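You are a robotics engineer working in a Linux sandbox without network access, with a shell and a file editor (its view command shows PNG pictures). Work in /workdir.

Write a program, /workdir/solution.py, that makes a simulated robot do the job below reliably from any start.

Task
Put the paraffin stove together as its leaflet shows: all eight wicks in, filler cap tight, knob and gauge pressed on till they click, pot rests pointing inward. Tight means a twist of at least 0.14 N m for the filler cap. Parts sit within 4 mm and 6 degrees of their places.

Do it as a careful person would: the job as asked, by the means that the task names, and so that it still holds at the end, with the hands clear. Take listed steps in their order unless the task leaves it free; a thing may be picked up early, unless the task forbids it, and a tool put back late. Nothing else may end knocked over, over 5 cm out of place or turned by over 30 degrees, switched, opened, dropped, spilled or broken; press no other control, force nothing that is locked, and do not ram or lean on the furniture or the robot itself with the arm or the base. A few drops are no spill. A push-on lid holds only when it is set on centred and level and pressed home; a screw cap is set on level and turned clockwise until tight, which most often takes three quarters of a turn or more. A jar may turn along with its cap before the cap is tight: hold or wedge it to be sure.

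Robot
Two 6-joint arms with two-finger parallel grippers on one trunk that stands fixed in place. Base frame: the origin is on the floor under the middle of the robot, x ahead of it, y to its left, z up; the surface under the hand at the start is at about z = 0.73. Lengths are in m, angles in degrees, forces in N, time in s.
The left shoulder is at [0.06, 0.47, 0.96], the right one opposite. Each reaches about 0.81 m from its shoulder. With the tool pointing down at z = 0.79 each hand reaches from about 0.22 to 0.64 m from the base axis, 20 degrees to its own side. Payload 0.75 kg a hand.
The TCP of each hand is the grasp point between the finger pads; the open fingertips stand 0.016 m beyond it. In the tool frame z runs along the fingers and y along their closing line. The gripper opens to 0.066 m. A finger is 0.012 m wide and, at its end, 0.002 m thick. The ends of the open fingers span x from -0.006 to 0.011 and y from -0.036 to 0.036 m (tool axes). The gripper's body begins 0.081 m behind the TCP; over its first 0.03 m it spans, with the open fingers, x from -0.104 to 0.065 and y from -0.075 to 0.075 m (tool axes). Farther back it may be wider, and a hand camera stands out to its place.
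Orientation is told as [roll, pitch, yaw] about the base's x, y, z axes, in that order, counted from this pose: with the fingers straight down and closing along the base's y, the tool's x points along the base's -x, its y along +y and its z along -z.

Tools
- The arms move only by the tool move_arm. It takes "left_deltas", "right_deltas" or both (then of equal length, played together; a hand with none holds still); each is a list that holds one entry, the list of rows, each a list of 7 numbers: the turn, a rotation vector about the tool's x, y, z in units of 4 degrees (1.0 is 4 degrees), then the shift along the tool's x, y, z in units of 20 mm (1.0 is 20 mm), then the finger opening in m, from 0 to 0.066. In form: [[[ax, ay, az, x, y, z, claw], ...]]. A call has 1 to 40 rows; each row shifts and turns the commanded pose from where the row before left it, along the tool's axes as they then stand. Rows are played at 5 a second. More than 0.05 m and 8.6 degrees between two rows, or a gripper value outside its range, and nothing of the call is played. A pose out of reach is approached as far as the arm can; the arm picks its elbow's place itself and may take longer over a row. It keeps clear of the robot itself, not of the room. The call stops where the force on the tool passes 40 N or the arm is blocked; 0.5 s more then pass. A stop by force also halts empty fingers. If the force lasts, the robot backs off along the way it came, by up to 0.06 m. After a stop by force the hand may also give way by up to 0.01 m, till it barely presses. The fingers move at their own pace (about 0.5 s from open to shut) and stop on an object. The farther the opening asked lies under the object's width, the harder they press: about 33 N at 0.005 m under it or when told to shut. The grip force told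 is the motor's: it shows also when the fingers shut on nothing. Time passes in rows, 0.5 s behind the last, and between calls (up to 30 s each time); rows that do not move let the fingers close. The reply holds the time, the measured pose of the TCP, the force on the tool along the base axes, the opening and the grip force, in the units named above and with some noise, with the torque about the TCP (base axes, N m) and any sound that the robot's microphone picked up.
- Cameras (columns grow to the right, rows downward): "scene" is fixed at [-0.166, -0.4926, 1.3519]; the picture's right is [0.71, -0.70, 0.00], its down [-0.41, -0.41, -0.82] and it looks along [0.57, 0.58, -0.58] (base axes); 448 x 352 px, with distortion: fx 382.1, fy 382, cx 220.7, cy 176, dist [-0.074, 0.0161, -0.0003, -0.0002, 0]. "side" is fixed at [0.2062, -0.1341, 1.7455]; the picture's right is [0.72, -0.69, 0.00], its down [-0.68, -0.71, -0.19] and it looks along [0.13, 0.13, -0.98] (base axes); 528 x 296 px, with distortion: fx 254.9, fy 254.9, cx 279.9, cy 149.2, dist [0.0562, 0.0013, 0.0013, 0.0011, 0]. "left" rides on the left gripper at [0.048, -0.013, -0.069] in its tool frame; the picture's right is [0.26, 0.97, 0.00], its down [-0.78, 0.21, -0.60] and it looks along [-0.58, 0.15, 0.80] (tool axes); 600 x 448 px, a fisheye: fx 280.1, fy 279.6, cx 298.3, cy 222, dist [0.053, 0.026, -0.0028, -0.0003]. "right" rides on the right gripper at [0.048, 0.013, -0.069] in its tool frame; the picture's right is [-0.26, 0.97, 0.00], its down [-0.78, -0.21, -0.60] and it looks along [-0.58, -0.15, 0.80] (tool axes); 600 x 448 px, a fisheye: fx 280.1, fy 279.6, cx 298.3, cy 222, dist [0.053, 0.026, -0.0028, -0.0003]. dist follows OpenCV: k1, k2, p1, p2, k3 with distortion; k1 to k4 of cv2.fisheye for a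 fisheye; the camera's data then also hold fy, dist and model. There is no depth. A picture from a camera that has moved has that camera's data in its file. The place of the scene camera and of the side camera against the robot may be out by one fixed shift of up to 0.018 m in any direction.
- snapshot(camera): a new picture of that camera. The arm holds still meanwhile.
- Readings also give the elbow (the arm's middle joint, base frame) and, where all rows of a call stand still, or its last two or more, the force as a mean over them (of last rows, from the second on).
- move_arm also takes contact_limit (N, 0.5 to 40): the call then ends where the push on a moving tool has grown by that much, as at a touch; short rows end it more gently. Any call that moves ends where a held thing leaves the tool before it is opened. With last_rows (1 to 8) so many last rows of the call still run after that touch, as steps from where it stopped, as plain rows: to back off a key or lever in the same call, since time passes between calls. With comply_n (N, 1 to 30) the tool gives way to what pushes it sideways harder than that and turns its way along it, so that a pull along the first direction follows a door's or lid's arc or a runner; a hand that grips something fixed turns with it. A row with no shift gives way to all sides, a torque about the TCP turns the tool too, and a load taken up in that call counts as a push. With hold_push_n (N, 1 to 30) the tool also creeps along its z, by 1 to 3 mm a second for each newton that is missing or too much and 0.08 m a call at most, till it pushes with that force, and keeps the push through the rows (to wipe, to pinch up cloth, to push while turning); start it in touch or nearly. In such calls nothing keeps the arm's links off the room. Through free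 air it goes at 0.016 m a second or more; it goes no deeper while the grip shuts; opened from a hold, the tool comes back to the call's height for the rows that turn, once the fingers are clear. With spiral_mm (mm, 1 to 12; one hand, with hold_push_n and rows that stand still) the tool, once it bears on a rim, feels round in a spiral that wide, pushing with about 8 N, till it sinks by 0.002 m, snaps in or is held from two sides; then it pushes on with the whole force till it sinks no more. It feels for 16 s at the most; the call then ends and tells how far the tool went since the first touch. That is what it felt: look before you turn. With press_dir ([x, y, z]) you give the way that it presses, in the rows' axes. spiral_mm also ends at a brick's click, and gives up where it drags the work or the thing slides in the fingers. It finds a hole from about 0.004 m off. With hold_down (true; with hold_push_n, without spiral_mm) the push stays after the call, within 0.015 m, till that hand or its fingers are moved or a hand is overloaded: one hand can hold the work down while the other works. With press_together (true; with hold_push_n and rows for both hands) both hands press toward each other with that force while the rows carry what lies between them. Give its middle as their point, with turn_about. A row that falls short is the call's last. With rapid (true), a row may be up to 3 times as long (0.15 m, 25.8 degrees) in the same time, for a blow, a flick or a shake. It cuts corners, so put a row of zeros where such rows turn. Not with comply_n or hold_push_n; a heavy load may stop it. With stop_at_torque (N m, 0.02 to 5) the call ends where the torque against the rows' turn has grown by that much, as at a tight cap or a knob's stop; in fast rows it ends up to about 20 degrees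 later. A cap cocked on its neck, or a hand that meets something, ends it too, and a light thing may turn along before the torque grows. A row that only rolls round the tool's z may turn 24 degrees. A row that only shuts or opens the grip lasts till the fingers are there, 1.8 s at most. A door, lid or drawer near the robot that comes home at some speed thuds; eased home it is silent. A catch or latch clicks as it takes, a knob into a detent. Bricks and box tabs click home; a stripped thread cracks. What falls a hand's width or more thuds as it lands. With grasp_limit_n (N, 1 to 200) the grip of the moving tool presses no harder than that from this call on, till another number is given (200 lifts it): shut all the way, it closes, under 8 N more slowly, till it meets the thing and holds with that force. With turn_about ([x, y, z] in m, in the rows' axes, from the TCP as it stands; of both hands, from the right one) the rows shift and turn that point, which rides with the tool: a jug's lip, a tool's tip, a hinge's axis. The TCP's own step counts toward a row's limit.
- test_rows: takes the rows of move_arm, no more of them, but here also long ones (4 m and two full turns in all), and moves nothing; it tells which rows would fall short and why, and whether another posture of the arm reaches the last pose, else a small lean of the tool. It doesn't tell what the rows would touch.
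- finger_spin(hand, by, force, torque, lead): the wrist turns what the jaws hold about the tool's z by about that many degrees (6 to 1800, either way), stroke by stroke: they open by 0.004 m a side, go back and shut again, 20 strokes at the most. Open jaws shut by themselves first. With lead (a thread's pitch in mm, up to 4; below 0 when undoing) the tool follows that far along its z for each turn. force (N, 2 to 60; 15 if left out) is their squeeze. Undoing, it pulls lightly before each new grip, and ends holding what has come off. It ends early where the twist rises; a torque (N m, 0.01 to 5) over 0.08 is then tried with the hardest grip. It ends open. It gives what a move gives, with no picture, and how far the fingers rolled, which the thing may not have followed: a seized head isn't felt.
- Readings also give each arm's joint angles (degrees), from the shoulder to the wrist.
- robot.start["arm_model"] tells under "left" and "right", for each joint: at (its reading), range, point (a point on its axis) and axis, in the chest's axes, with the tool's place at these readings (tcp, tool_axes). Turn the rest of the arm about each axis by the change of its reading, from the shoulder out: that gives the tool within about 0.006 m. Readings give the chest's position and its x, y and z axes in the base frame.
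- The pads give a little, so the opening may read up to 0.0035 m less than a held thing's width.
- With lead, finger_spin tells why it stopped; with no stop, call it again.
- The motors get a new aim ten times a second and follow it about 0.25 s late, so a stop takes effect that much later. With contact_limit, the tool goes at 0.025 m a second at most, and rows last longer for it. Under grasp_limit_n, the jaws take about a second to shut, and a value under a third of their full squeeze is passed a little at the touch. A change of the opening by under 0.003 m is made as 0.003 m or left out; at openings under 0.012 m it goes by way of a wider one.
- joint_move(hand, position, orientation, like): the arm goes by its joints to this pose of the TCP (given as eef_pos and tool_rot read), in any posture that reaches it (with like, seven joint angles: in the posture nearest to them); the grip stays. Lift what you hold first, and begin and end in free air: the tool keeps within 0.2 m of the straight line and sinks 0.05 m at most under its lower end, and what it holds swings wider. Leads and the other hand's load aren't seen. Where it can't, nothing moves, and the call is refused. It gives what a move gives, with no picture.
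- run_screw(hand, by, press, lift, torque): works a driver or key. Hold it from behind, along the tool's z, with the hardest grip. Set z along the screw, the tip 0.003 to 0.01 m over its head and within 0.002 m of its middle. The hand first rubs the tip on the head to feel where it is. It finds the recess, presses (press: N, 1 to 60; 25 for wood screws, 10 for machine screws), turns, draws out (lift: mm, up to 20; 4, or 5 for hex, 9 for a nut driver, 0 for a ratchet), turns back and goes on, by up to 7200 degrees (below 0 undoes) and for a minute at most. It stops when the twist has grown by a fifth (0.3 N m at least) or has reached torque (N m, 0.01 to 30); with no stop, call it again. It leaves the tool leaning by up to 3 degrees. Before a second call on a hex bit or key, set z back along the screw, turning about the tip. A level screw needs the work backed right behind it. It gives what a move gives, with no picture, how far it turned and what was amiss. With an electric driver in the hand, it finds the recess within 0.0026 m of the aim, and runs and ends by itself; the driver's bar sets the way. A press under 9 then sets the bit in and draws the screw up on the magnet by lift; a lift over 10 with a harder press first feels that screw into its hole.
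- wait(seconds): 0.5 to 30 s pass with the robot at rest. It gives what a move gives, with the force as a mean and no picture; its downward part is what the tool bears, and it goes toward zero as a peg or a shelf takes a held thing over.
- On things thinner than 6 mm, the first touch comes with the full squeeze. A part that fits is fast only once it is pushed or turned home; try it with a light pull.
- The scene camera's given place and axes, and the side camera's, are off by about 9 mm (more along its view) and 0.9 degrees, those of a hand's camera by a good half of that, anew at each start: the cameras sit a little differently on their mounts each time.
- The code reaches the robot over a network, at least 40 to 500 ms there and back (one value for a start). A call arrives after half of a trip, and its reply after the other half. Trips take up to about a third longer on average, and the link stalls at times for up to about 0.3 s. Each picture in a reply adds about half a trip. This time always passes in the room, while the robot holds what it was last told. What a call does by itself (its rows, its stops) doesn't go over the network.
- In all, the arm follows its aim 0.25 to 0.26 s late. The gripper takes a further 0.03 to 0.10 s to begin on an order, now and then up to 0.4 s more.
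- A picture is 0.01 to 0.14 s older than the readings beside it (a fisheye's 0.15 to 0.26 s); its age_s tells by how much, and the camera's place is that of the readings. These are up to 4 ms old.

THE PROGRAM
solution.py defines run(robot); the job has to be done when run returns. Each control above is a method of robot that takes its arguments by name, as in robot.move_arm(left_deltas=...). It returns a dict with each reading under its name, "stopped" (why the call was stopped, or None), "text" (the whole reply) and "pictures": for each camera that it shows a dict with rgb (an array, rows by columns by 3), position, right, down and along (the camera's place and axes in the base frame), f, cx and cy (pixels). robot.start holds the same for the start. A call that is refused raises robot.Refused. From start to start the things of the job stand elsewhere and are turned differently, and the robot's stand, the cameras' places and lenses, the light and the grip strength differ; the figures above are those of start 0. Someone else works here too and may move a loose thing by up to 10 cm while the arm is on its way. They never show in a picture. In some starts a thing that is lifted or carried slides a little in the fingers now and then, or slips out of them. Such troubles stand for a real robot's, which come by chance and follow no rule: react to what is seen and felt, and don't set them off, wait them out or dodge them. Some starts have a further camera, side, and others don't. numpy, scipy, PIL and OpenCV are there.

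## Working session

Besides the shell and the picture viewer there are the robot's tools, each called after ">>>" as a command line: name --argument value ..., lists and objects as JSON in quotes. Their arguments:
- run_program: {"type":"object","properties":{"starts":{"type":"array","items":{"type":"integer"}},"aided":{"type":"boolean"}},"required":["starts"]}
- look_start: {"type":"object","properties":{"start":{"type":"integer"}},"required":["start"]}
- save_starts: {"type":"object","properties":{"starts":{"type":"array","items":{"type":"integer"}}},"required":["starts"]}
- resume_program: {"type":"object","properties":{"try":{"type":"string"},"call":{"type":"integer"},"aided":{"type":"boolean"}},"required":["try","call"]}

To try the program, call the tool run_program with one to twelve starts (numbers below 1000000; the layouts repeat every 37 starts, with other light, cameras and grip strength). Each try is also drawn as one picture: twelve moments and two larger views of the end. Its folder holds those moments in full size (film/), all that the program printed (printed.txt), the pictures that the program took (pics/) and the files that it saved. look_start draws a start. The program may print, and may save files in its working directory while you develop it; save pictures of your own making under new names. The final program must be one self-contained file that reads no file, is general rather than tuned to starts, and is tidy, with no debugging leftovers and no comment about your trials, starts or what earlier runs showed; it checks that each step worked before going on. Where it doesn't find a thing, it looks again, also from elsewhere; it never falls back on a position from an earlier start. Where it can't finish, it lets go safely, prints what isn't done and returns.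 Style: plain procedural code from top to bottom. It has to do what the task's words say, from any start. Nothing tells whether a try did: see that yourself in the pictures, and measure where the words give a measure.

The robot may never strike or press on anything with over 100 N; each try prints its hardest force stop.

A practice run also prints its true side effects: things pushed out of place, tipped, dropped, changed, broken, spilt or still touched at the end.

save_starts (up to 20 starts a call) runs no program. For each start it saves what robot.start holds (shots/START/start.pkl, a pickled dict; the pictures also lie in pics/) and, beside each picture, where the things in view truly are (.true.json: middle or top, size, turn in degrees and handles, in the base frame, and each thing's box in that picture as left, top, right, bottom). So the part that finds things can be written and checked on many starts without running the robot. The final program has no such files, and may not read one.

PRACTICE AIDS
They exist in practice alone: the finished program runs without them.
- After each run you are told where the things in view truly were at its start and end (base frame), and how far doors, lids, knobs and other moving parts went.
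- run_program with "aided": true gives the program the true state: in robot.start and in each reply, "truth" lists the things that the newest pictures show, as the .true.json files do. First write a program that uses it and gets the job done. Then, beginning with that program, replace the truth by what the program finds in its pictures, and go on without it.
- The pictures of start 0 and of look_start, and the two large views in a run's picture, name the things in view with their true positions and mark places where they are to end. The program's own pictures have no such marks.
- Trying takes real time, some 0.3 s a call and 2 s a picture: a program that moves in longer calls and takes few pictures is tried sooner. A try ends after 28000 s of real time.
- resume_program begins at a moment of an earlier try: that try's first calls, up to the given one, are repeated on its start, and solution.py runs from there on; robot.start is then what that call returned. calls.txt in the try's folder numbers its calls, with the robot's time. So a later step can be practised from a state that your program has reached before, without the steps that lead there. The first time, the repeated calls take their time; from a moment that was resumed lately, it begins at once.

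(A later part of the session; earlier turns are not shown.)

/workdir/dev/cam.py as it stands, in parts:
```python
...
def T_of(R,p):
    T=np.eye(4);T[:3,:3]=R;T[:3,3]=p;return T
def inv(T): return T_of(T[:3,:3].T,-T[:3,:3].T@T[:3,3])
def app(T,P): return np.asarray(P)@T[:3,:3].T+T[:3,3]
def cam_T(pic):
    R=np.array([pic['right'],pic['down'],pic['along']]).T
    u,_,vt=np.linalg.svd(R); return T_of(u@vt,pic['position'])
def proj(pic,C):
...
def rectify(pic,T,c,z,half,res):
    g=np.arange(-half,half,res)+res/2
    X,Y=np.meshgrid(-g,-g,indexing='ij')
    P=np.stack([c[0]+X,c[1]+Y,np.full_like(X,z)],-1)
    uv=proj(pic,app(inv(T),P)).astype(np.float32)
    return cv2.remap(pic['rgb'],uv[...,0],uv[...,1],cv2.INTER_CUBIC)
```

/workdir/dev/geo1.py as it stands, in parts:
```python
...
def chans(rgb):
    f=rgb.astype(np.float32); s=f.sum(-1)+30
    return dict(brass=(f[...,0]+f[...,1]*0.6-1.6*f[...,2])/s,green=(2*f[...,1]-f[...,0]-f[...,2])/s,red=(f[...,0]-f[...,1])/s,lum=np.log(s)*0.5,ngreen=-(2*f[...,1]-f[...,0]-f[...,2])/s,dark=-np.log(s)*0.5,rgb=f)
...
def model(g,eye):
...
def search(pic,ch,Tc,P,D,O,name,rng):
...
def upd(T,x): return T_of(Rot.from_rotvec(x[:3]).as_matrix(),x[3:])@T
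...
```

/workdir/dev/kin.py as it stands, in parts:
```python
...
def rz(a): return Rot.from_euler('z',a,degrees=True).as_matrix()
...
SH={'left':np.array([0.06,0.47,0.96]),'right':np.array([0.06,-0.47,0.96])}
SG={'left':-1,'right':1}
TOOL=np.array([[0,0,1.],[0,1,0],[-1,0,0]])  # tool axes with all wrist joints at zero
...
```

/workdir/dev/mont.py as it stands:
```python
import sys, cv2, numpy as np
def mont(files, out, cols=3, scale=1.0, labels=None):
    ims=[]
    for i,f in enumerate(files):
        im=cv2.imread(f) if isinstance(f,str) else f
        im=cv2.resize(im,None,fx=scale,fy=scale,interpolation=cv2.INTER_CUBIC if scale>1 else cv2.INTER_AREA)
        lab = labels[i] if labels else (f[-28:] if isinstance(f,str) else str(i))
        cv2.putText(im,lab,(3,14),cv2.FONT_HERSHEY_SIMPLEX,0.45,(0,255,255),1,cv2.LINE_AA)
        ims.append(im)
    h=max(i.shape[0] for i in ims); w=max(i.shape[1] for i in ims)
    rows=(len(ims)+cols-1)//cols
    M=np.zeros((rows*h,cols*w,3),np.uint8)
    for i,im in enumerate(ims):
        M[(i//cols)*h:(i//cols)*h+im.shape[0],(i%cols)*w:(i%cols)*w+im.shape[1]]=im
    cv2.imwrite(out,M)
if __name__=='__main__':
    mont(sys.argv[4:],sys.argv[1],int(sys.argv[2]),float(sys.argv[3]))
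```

View /workdir/v/a.png

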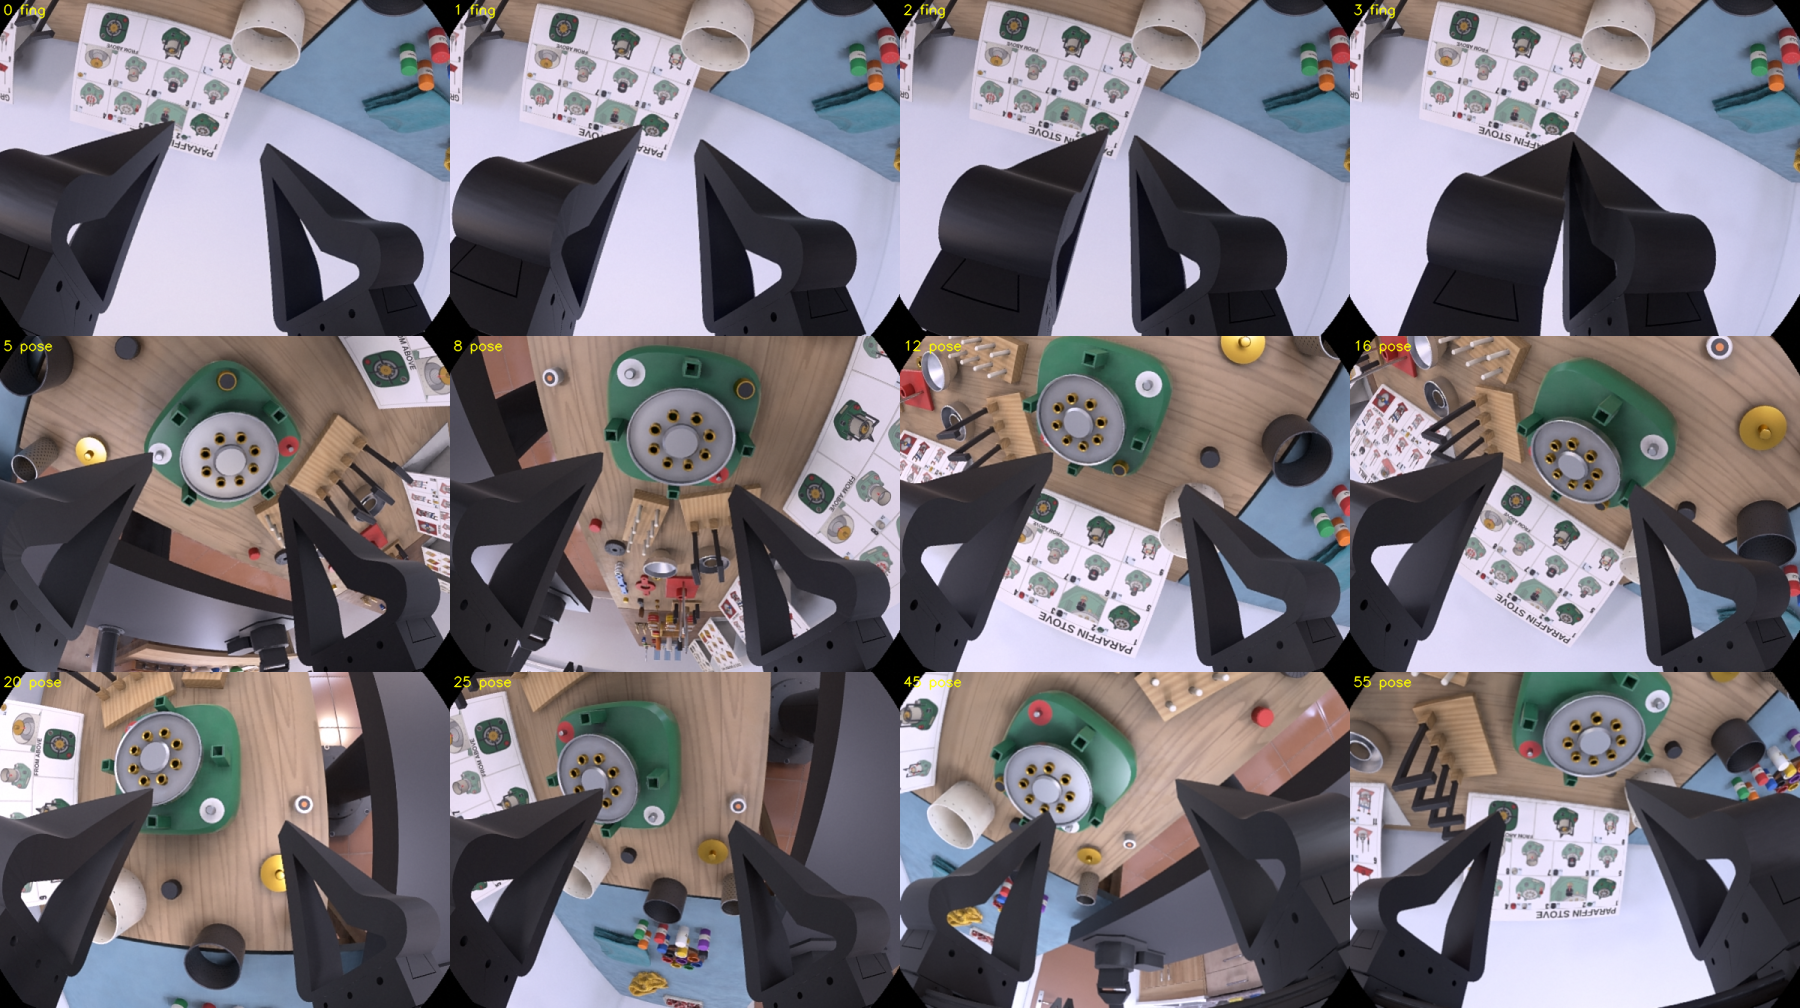

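```bash
cd /workdir; cat > dev/geo2.py <<'E'
import sys; sys.path.insert(0,'/workdir/dev')
import pickle
from cam import *
from kin import rz
from mont import mont
from geo1 import chans,model,search,upd
g=pickle.load(open('dev/geo1.pkl','rb'))[2]
def fit(p,T):
    CH=chans(p['rgb']); T=T.copy()
    q=dict(p); q['rgb']=CH['brass']; res=0.001
    im=rectify(q,T,(0,0),0.098,0.085,res); t=np.zeros((100,100),np.float32)
    for j in range(8):
        a=np.radians(22.5+45*j); cv2.circle(t,(int(round(49.5+34*np.cos(a))),int(round(49.5+34*np.sin(a)))),6,1,-1)
    m=cv2.matchTemplate(im,t,cv2.TM_CCOEFF); j=np.unravel_index(m.argmax(),m.shape)
    d=np.array([(j[0]-35)*res,(j[1]-35)*res,0])
    # rotate about the eye
    a=np.array([0,0,0.098])-d-T[:3,3]; b=np.array([0,0,0.098])-T[:3,3]; a/=np.linalg.norm(a); b/=np.linalg.norm(b)
    T[:3,:3]=Rot.from_rotvec(np.cross(a,b)).as_matrix()@T[:3,:3]
    for rng in [6,6,5,4,3,3,2,2,1.5,1.5]:
        E=model(g,T[:3,3]); o=[search(p,CH,T,P,D,O,nm,rng) for P,D,O,nm,_ in E]
        u,n,ok=[np.concatenate([a[i] for a in o]) for i in range(3)]; P=np.concatenate([e[0] for e in E])
        f=lambda x:((proj(p,app(inv(upd(T,x)),P))-u)*n).sum(1)[ok]
        r0=f(np.zeros(6)); J=np.array([(f(1e-6*e)-r0)/1e-6 for e in np.eye(6)]).T
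        x=np.zeros(6)
        for _ in range(10):
            r=r0+J@x; w=1/(1+(r/(0.15*rng))**2); H=J.T@(J*w[:,None])+np.eye(6)*100*rng**2; x=np.linalg.solve(H,-J.T@(w*r0))
        T=upd(T,x)
    return T,H,(np.abs(r)<0.5).sum()/len(P),np.median(np.abs(r))
if __name__=='__main__':
  out={}
  for s in (17,28,4,21,24,3):
    L=pickle.load(open(f'runs/008_start{s}/log.pkl','rb')); t=L[0]['T']
    TT=T_of(rz(t['yaw']),[*t['centre'][:2],0.73]); out[s]=[]
    go=None; prev=None
    for l in L[1:]:
        if l['kind']=='go': prev,go=go,l; continue
        if l['tag']=='fing': continue
        p=l['pic']; Tn=cam_T(p); T,H,fr,md=fit(p,inv(TT)@Tn); T=TT@T
        out[s].append(dict(h=l['c'],tag=l['tag'],T=T,Tn=Tn,H=H,fr=fr,md=md,q=np.array(l['rep'][l['c']+'_joint angles']),qc=go['q'],qp=np.array(prev['rep'][l['c']+'_joint angles']),TT=TT,age=p['age_s']))
        if s==17: print(l['c'],l['tag'],np.round((T[:3,3]-Tn[:3,3])*1000,1),np.round(np.degrees(Rot.from_matrix(T[:3,:3]@Tn[:3,:3].T).as_rotvec()),2),round(fr,2),round(md,2),out[s][-1]['q'])
  pickle.dump(out,open('dev/geo2.pkl','wb'))
E
time python3 dev/geo2.py
```

```text
left pose [0.5 6.2 0.3] [-1.    0.42  5.  ] 0.61 0.27 [  35.4   35.6    0.    49.6    3.4   88.7 -123. ]
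left pose [-2.   4.1  2.4] [-1.26  0.54  4.68] 0.66 0.3 [ 37.1  23.6   0.   76.2   1.3  62.6 -97.5]
left pose [-1.6  2.7  3.6] [-2.7  -0.06  4.2 ] 0.76 0.26 [ 53.2  18.7   0.   93.  -29.   49.9 -84.8]
left pose [-4.1  4.   2.2] [-0.24  0.07  4.95] 0.71 0.28 [ 38.8  31.3   0.   58.8   5.6  86.1 -67.6]
left pose [-5.7 -0.2  2.5] [-0.04 -0.15  4.87] 0.58 0.31 [ 48.1  25.6   0.   71.3   2.6  80.6 -18.8]
left pose [-4.9 -2.   3.2] [-0.35  2.21  4.26] 0.54 0.29 [ 28.3   7.    0.  109.2  29.5  49.6   0.5]
left pose [-7.  -0.5  1.7] [-0.14  0.58  4.79] 0.65 0.2 [48.  31.9  0.  54.  11.1 84.  13.8]
left pose [-5.6 -2.9  2.1] [-0.78  0.89  4.58] 0.67 0.25 [37.7  8.1  0.  93.2  7.  62.7 28.9]
left pose [-5.8 -3.1  2.4] [-1.17  1.94  4.07] 0.54 0.25 [45.  18.2  0.  92.2 18.3 38.2 35.8]
left pose [-5.7 -4.9  2.5] [-0.87  0.84  4.62] 0.57 0.27 [ 42.2   0.8   0.  108.5   2.6  51.8  42.9]
left pose [-5.4 -4.4  1.6] [-1.5  -0.52  4.67] 0.61 0.23 [ 53.7  17.9   0.   82.4 -15.   72.7  61.6]
left pose [-5.9 -5.3  1.6] [-1.5   1.23  4.23] 0.51 0.27 [ 54.    5.1   0.  108.4  -7.8  37.2  62.6]
left pose [-3.8 -5.6  4.5] [-0.75  1.88  4.21] 0.6 0.26 [ 35.1  -0.6   0.  118.6  24.8  38.6  64. ]
left pose [-5.3 -3.9  2.9] [-1.46  1.18  4.37] 0.7 0.24 [44.2 17.2  0.  84.5  3.2 50.9 66.6]
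left pose [-3.5 -2.9  3. ] [-0.14  1.1   4.62] 0.59 0.23 [36.4 10.8  0.  90.4 18.  71.3 68.8]
left pose [-3.1 -2.7  3.5] [-0.92  2.14  4.01] 0.62 0.27 [ 33.7  -2.2   0.  117.2  35.3  43.4  77. ]
left pose [-2.9 -5.5  2.9] [-0.49  0.18  4.87] 0.72 0.23 [46.4 31.5  0.  63.7  0.6 75.7 95.1]
left pose [-2.5 -4.4  3.8] [0.01 0.96 4.61] 0.68 0.24 [34.7 32.7  0.  62.8 15.5 72.9 97.4]
left pose [-3.4 -4.8  4. ] [-2.1   0.98  4.28] 0.63 0.29 [ 51.2   4.7   0.  106.9 -11.5  41.8 106.1]
left pose [-3.7 -5.3  3.3] [-1.48  0.55  4.51] 0.5 0.25 [ 60.6   9.8   0.   95.3  -7.5  55.4 125.7]
left pose [-2.5 -6.6  3.3] [-1.2  -0.19  4.8 ] 0.55 0.23 [ 62.2  20.6   0.   76.5  -9.9  74.2 130. ]
left pose [-3.2 -6.4  2.8] [-3.12 -0.39  3.98] 0.49 0.31 [ 68.6  31.1   0.   68.7 -38.5  71.1 130.6]
left wig0 [-5.6 -2.2  2.6] [-0.41  2.12  4.23] 0.56 0.26 [ 28.2   6.3   0.  109.3  30.   49.4   0.4]
left wig0 [-5.6 -2.3  3. ] [-0.36  2.03  4.25] 0.54 0.29 [ 28.2   6.3   0.  109.4  29.8  49.2   0.8]
left wig1 [-5.8 -2.1  2.5] [-0.36  1.96  4.27] 0.53 0.27 [ 28.2   6.8   0.  109.5  29.9  49.4   0.6]
left wig1 [-5.9 -2.5  3.3] [-0.32  2.1   4.17] 0.57 0.25 [ 28.3   4.9   0.  109.6  29.9  49.4   0.7]
left wig3 [-4.9 -2.1  3.1] [-0.37  2.18  4.13] 0.54 0.29 [ 28.3   5.2   0.  110.1  29.8  49.4   1. ]
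left wig3 [-6.5 -2.6  2.5] [-0.43  1.87  4.3 ] 0.57 0.25 [ 28.4   5.2   0.  108.5  29.4  49.8   1.2]
left wig4 [-5.3 -2.6  2.8] [-0.34  2.12  4.24] 0.55 0.27 [ 28.1   5.3   0.  109.   30.1  49.8   0.8]
left wig4 [-6.2 -2.6  2.3] [-0.36  1.92  4.29] 0.58 0.28 [ 28.1   5.3   0.  109.1  29.6  49.7   0.7]
left wig5 [-5.5 -2.   2.6] [-0.34  2.15  4.13] 0.58 0.31 [ 28.1   5.3   0.  109.4  29.7  49.9   0.6]
left wig5 [-5.6 -2.9  2.6] [-0.36  2.    4.25] 0.57 0.28 [ 28.1   5.3   0.  109.4  29.7  49.4   0.7]
left wig6 [-6.  -2.5  2.3] [-0.44  1.93  4.27] 0.57 0.29 [ 28.1   5.4   0.  109.4  29.9  49.5   0.6]
left wig6 [-5.8 -2.5  2.9] [-0.3   2.07  4.23] 0.57 0.26 [ 28.1   5.4   0.  109.4  29.9  49.5   0.3]
right pose [-5.6 -4.4  3.6] [-1.36 -0.58  1.05] 0.36 0.43 [  40.7   29.3    0.    73.6   29.5   50.9 -107.9]
right pose [-1.7 -4.3  5.9] [-0.91 -0.79  0.09] 0.46 0.32 [ 46.3  39.1   0.   44.4   7.1  91.4 -96.5]
right pose [-7.4 -4.   5. ] [-0.19 -0.89  1.  ] 0.45 0.42 [ 57.7  32.7   0.   63.7 -14.2  52.8 -79.7]
right pose [-7.4 -3.7  4.5] [-0.11 -1.15  0.03] 0.45 0.3 [ 51.   38.4   0.   39.9  -0.2  83.3 -65.7]
right pose [-6.  -2.7  5.3] [-0.3  -1.22  0.62] 0.45 0.36 [ 50.7  31.6   0.   65.6   8.8  67.  -51.5]
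right pose [-9.5  1.3  4.1] [-0.25 -2.02  0.25] 0.4 0.43 [ 49.1  31.1   0.   60.2   4.9  69.4 -23.7]
right pose [-8.3  1.3  4.5] [-0.38 -1.84  0.63] 0.45 0.31 [ 46.5  19.5   0.   87.   20.3  46.4 -11.9]
right pose [-6.3 -0.2  4.9] [-0.39 -1.83  0.16] 0.46 0.33 [47.1 31.8  0.  65.3 24.  67.1 -4.1]
right pose [-8.6  3.2  4.5] [ 0.32 -2.51 -0.03] 0.49 0.33 [55.9 38.9  0.  43.3 -6.5 87.   9. ]
right pose [-8.4  2.3  5.9] [-0.07 -2.04  0.74] 0.43 0.37 [54.7 21.7  0.  87.6  7.5 41.8 15.2]
right pose [-6.8  4.7  5.3] [-0.27 -2.47  0.47] 0.44 0.29 [45.4 27.3  0.  74.5  1.2 55.3 26.8]
right pose [-8.9  3.4  4.6] [ 0.4  -2.55  0.5 ] 0.55 0.29 [ 58.2  30.4   0.   62.3 -12.6  65.2  29.5]
right pose [-4.2  0.6  3.9] [-0.93 -2.17  0.03] 0.52 0.37 [40.6 31.6  0.  69.  35.6 62.7 34.5]
right pose [-7.9  6.4  4.4] [-0.02 -3.1  -0.11] 0.51 0.33 [58.4 37.7  0.  48.  -9.  83.9 40.8]
right pose [-7.3  5.7  5.8] [ 0.14 -2.5   0.89] 0.48 0.32 [ 56.6  21.6   0.   85.4 -16.3  50.1  43.4]
right pose [-7.9  7.3  4.8] [ 0.26 -2.95  0.64] 0.53 0.3 [ 60.7  33.5   0.   63.6 -22.5  70.4  46.1]
right pose [-11.3   7.5   6.1] [ 0.65 -2.37  0.71] 0.37 0.28 [ 73.3  30.9   0.   71.2 -32.9  63.1  49.1]
right pose [-7.7  7.4  4.5] [-0.3  -3.35 -0.36] 0.52 0.27 [61.  33.4  0.  52.5 -6.9 80.7 60.7]
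right pose [2.  1.9 3.6] [-1.74 -1.65 -0.03] 0.5 0.29 [39.8 33.7  0.  61.6 34.1 71.  72.7]
right pose [-7.3  4.7  5.6] [-0.35 -2.93 -0.44] 0.49 0.33 [61.6 39.6  0.  48.8 -1.2 64.5 76.7]
right pose [-4.4  5.3  6.6] [-1.29 -3.1  -0.82] 0.58 0.22 [ 57.5  42.    0.   38.2  -3.2  79.6 118. ]
right pose [-6.1  5.9  9.4] [-0.54 -2.57 -0.01] 0.51 0.29 [ 68.3  36.    0.   63.8 -23.7  54.4 127.6]
right wig0 [-6.2 -0.9  4.9] [-0.32 -1.91  0.24] 0.42 0.38 [47.4 31.6  0.  65.5 24.2 67.3 -3.8]
right wig0 [-6.1 -0.6  5.1] [-0.39 -1.8   0.25] 0.41 0.38 [47.2 31.6  0.  65.4 24.1 67.2 -3.9]
right wig1 [-5.8  0.6  5.1] [-0.52 -1.73  0.17] 0.42 0.37 [47.2 34.2  0.  64.8 24.  67.7 -3.7]
right wig1 [-6.3  0.1  5.4] [-0.48 -1.83  0.12] 0.43 0.36 [47.2 31.5  0.  65.  24.  67.7 -3.8]
right wig3 [-6.  -0.   4.9] [-0.51 -1.76  0.14] 0.43 0.36 [47.2 31.7  0.  65.  24.1 67.9 -3.7]
right wig3 [-6.3 -0.5  4.9] [-0.34 -1.95  0.17] 0.46 0.32 [47.1 32.   0.  64.  24.1 68.1 -3.7]
right wig4 [-7.1 -0.7  4.3] [-0.32 -2.01  0.14] 0.43 0.35 [47.1 32.   0.  64.6 24.1 67.7 -3.7]
right wig4 [-5.6 -0.6  5.4] [-0.34 -1.75  0.21] 0.43 0.34 [47.1 32.1  0.  64.7 24.2 67.7 -3.9]
right wig5 [-6.2 -0.7  4.9] [-0.32 -1.85  0.21] 0.41 0.41 [47.1 32.1  0.  64.7 24.1 68.2 -3.8]
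right wig5 [-5.8 -0.6  5.5] [-0.37 -1.7   0.21] 0.45 0.33 [47.1 32.1  0.  64.8 24.1 67.3 -3.7]
right wig6 [-7.2  0.4  4.8] [-0.43 -2.    0.04] 0.43 0.38 [47.1 32.1  0.  64.8 24.1 67.6 -3.7]
right wig6 [-6.4 -0.3  4.4] [-0.33 -1.91  0.13] 0.43 0.36 [47.1 32.1  0.  64.8 24.2 67.5 -4. ]
real	0m51.268s
user	0m47.758s
sys	0m1.047s
```

```bash
cd /workdir; cat > dev/geo3.py <<'E'
import sys; sys.path.insert(0,'/workdir/dev')
import pickle
from cam import *
from kin import *
from scipy.optimize import least_squares
np.set_printoptions(precision=2,suppress=True,linewidth=200)
D=pickle.load(open('dev/geo2.pkl','rb'))
def mount(h):
    s=SG[h]; R=np.array([[-s*0.256,0.9667,0],[-0.776,-s*0.2056,-0.5963],[-0.5764,-s*0.1526,0.8027]]).T
    u,_,vt=np.linalg.svd(R); return T_of(u@vt,[0.048,s*0.013,-0.069])
def rot(i,a):
    a=np.radians(a);c,s=np.cos(a),np.sin(a)
    return np.array([[[1,0,0],[0,c,-s],[0,s,c]],[[c,0,s],[0,1,0],[-s,0,c]],[[c,-s,0],[s,c,0],[0,0,1]]][i])
def chain(h,q):
    s=SG[h]; P=[SH[h],SH[h]]; R=rot(2,s*q[0]); A=[s*R[:,2],R[:,1]]; R=R@rot(1,q[1])
    A.append(R[:,2]);P.append(SH[h]); R=R@rot(2,q[2]); p=SH[h]+R@[0.06,0,0.3]; P.append(p); A.append(R[:,1])
    R=R@rot(1,q[3]-90); p=p+R@[0.3,0,0]; P+= [p,p,p]; A.append(s*R[:,0]); R=R@rot(0,s*q[4]); A.append(R[:,1]); R=R@rot(1,q[5]); A.append(s*R[:,0]); R=R@rot(0,s*q[6])
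    return T_of(R@TOOL,p+R@[0.2,0,0]),np.array(P),np.array(A)
def grav(h,q):
    T,P,A=chain(h,q); tau=np.zeros(7)
    M=[(0.8,(P[1]+P[3])/2,3),(0.6,(P[3]+P[4])/2,5),(0.9,app(T,[-0.01,0,-0.12]),7)]
    for m,c,n in M:
        for j in range(n): tau[j]+=A[j]@np.cross(c-P[j],[0,0,-9.81*m])
    return tau
def dT(x): return T_of(Rot.from_rotvec(np.radians(x[:3])).as_matrix(),x[3:6]/1000)
def vec(T): return np.r_[Rot.from_matrix(T[:3,:3]).as_rotvec(),T[:3,3]]
if __name__=='__main__':
 mode=sys.argv[1]
 for s,L in D.items():
  for h in SH:
    M=mount(h); S=[l for l in L if l['h']==h and l['fr']>0.25]; TT=S[0]['TT']
    for l in S:
        l['Tt']=l['Tn']@inv(M); l['T0']=chain(h,l['q'])[0]; l['tau']=grav(h,l['q']); l['L']=np.linalg.cholesky(np.linalg.inv(np.linalg.inv(l['H'])*0.3**2*4+np.diag([1e-7]*3+[1e-8]*3))).T
    def pred(x,l):
        dq=x[:7].copy()
        if 'f' in mode: dq+=x[19:26]*l['tau']
        if 'b' in mode: dq+=x[26:33]*np.sign(l['qc']-l['q'])
        if 's' in mode: dq+=x[26:33]*np.radians(l['q']-np.mean([m['q'] for m in S],0))
        return dT(x[13:19])@inv(TT)@chain(h,l['q']+dq)[0]@inv(l['T0'])@l['Tt']@dT(x[7:13])@M
    def res(x):
        r=[l['L']@vec(pred(x,l)@inv(inv(TT)@l['T'])) for l in S]
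        return np.concatenate(r+[x[:7]/[3,3,.01,3,3,3,5],x[7:13]/[.6,.6,.6,4,4,4],x[13:19]/[.01,.01,.4,.4,.4,.1],x[19:]/1])
    o=least_squares(res,np.zeros(33),loss='soft_l1'); x=o.x
    e=np.array([(app(inv(pred(x,l)),[0,0,.09])-app(inv(inv(TT)@l['T']),[0,0,.09]))*1000 for l in S])
    print(s,h,len(S),'cost %.0f'%o.cost,'dq',x[:7],'cam',x[7:13],'tank',x[15:18],'rms',e.std(0))
    if len(mode)>1: print('      flex',x[19:26],'back',x[26:])
E
python3 dev/geo3.py n; python3 dev/geo3.py fb
```

```text
17 left 34 cost 103 dq [ 0.24  0.07 -0.   -0.26 -0.21 -0.03  4.3 ] cam [-0.    0.04 -0.25  4.23  2.19 -2.2 ] tank [0.64 0.37 0.96] rms [0.21 0.22 0.31]
17 right 34 cost 112 dq [ 0.87  0.49 -0.   -0.66 -2.25 -0.1   1.35] cam [-0.31 -0.99 -0.17  1.    5.89 -8.82] tank [ 0.38 -1.09  0.26] rms [0.17 0.29 0.4 ]
28 left 34 cost 123 dq [-0.39 -0.22  0.    0.17  1.73 -1.19 -0.83] cam [ 0.62 -0.15  0.09  3.34 -0.83 -5.42] tank [-0.14 -2.51 -0.39] rms [0.38 0.23 0.34]
28 right 34 cost 150 dq [-0.91 -0.18  0.    0.22  1.57  2.02 -2.8 ] cam [-0.96 -0.22 -0.16 -8.45 -3.85  3.46] tank [-0.02 -2.03  5.02] rms [0.37 0.24 0.36]
4 left 34 cost 86 dq [-1.08 -0.21  0.    0.25  2.55  0.22 -1.69] cam [ 0.45 -0.14 -0.11  2.58  3.61 -1.32] tank [-0.57  1.51  0.48] rms [0.17 0.18 0.32]
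4 right 34 cost 141 dq [ 0.69  0.23  0.    0.06 -1.47 -2.28 -1.33] cam [ 0.01 -0.45 -0.01  4.12 -1.38 -3.07] tank [-0.55  0.44 -4.09] rms [0.29 0.38 0.49]
21 left 34 cost 94 dq [ 1.15  0.11  0.   -0.12 -2.67 -0.74 -0.03] cam [-0.82  0.21  0.18  2.08  0.55 -9.86] tank [ 0.51 -0.27 -0.56] rms [0.22 0.2  0.26]
21 right 34 cost 224 dq [-0.32 -0.03  0.01 -0.52  2.82 -0.94 -3.61] cam [-1.21  0.48 -0.58  3.9  -2.35 -8.75] tank [-0.48  6.98 -0.73] rms [0.26 0.48 0.81]
24 left 34 cost 116 dq [ 0.24 -0.03  0.01  0.24 -0.17 -2.14 -3.36] cam [-0.    0.56  0.02  1.19  2.65  4.45] tank [ 0.32 -1.56 -4.18] rms [0.15 0.2  0.3 ]
24 right 34 cost 142 dq [-0.48  0.17  0.01 -0.35  1.37  0.77 -2.98] cam [  0.05  -0.35   0.     5.04  -2.01 -10.31] tank [ 0.21 -0.15  0.17] rms [0.21 0.29 0.3 ]
3 left 34 cost 158 dq [ 0.64  0.2  -0.   -0.39 -1.57 -0.01  1.71] cam [-0.05 -0.04 -0.11  2.55  0.1  -5.15] tank [0.2  0.47 0.56] rms [0.29 0.26 0.85]
3 right 34 cost 145 dq [-0.5   0.02  0.   -0.25  1.7  -3.37  3.29] cam [-0.3  -0.27  0.09  3.38 -4.09 -8.12] tank [-0.1  -2.33 12.06] rms [0.17 0.29 0.43]
17 left 34 cost 91 dq [ 0.17  0.23  0.   -0.06 -0.19 -0.01  4.33] cam [ 0.01  0.03 -0.19  4.18  2.2  -1.7 ] tank [0.59 0.43 1.88] rms [0.16 0.21 0.29]
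      flex [ 0.   -0.02  0.13 -0.1   0.02  0.26  0.75] back [ 0.01  0.01  0.   -0.    0.01 -0.01 -0.01]
17 right 34 cost 99 dq [ 0.88  0.11 -0.   -0.79 -2.25 -0.17  1.28] cam [-0.34 -1.02 -0.12  0.9   5.75 -7.44] tank [ 0.34 -1.16  0.27] rms [0.16 0.26 0.44]
      flex [-0.    0.02 -0.06  0.07  0.4   0.33 -0.1 ] back [-0.   -0.01  0.   -0.    0.    0.01 -0.  ]
28 left 34 cost 110 dq [-0.42 -0.2   0.   -0.72  1.73 -1.11 -0.88] cam [ 0.6  -0.15  0.06  3.41 -0.82 -6.14] tank [-0.15 -1.9  -0.38] rms [0.31 0.21 0.33]
      flex [ 0.    0.   -0.13  0.26 -0.08 -0.5   0.34] back [ 0.   -0.   -0.   -0.   -0.   -0.02 -0.02]
28 right 34 cost 142 dq [-0.93  0.22  0.    0.02  1.55  2.04 -2.73] cam [-0.98 -0.21 -0.23 -8.48 -3.94  3.19] tank [ 0.01 -1.57  3.97] rms [0.35 0.25 0.36]
      flex [ 0.   -0.03 -0.11 -0.01 -0.15 -0.01  0.13] back [-0.01 -0.    0.   -0.01 -0.   -0.01 -0.03]
4 left 34 cost 76 dq [-1.05 -0.21  0.   -0.01  2.53  0.15 -1.59] cam [ 0.45 -0.13 -0.02  2.38  3.57 -0.67] tank [-0.57  0.96  0.43] rms [0.18 0.16 0.3 ]
      flex [ 0.   -0.01  0.04  0.07 -0.01  0.16  0.12] back [-0.    0.01  0.   -0.01 -0.01  0.    0.02]
4 right 34 cost 125 dq [ 0.71  0.25  0.   -0.34 -1.48 -2.24 -1.29] cam [ 0.01 -0.46 -0.06  4.15 -1.33 -2.87] tank [-0.57  0.43 -3.76] rms [0.3  0.31 0.46]
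      flex [ 0.   -0.01  0.27  0.13 -0.13 -0.29 -0.09] back [ 0.    0.    0.   -0.02  0.01 -0.    0.  ]
21 left 34 cost 84 dq [ 1.14  0.33  0.   -0.28 -2.69 -0.69 -0.01] cam [-0.82  0.2   0.2   2.1   0.52 -9.91] tank [ 0.48 -0.33 -0.88] rms [0.21 0.2  0.27]
      flex [-0.   -0.02  0.19  0.02 -0.12 -0.1   0.27] back [-0.01  0.    0.   -0.   -0.02 -0.    0.  ]
21 right 34 cost 202 dq [-0.39 -0.33  0.    0.48  2.79 -0.85 -3.85] cam [-1.17  0.43 -0.27  4.06 -2.1  -8.42] tank [-0.3   5.07 -0.66] rms [0.23 0.42 0.77]
      flex [ 0.    0.01  0.26 -0.18 -0.08 -0.26  0.39] back [ 0.01  0.01 -0.   -0.03 -0.   -0.02 -0.01]
24 left 34 cost 96 dq [ 0.28  0.18  0.01 -0.13 -0.15 -2.   -3.25] cam [0.01 0.52 0.17 1.52 2.71 3.01] tank [ 0.36 -1.33 -3.22] rms [0.15 0.19 0.28]
      flex [-0.   -0.01  0.04  0.09 -0.25 -0.57 -0.01] back [-0.01  0.01 -0.   -0.    0.   -0.    0.01]
24 right 34 cost 129 dq [-0.48  0.53  0.01  0.06  1.37  0.84 -2.95] cam [  0.05  -0.31  -0.04   4.98  -2.03 -11.2 ] tank [ 0.22  0.08 -0.06] rms [0.22 0.28 0.32]
      flex [-0.   -0.02 -0.03 -0.19 -0.14  0.14  2.18] back [ 0.    0.   -0.    0.01 -0.    0.01  0.04]
3 left 34 cost 134 dq [ 0.66 -0.71  0.    0.26 -1.6  -0.25  1.83] cam [-0.11 -0.03 -0.04  2.05 -0.17 -2.47] tank [0.19 0.35 0.4 ] rms [0.25 0.25 0.84]
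      flex [-0.    0.06 -0.09 -0.06  0.61  0.79 -0.8 ] back [ 0.01  0.01  0.    0.02 -0.    0.02 -0.02]
3 right 34 cost 133 dq [-0.51  0.02  0.    0.45  1.73 -3.38  3.32] cam [-0.32 -0.3   0.05  3.58 -4.18 -8.24] tank [-0.1  -2.41 12.04] rms [0.16 0.26 0.43]
      flex [ 0.    0.01 -0.22 -0.2   0.17  0.12 -0.15] back [ 0.01  0.01 -0.   -0.   -0.01  0.01 -0.01]
```

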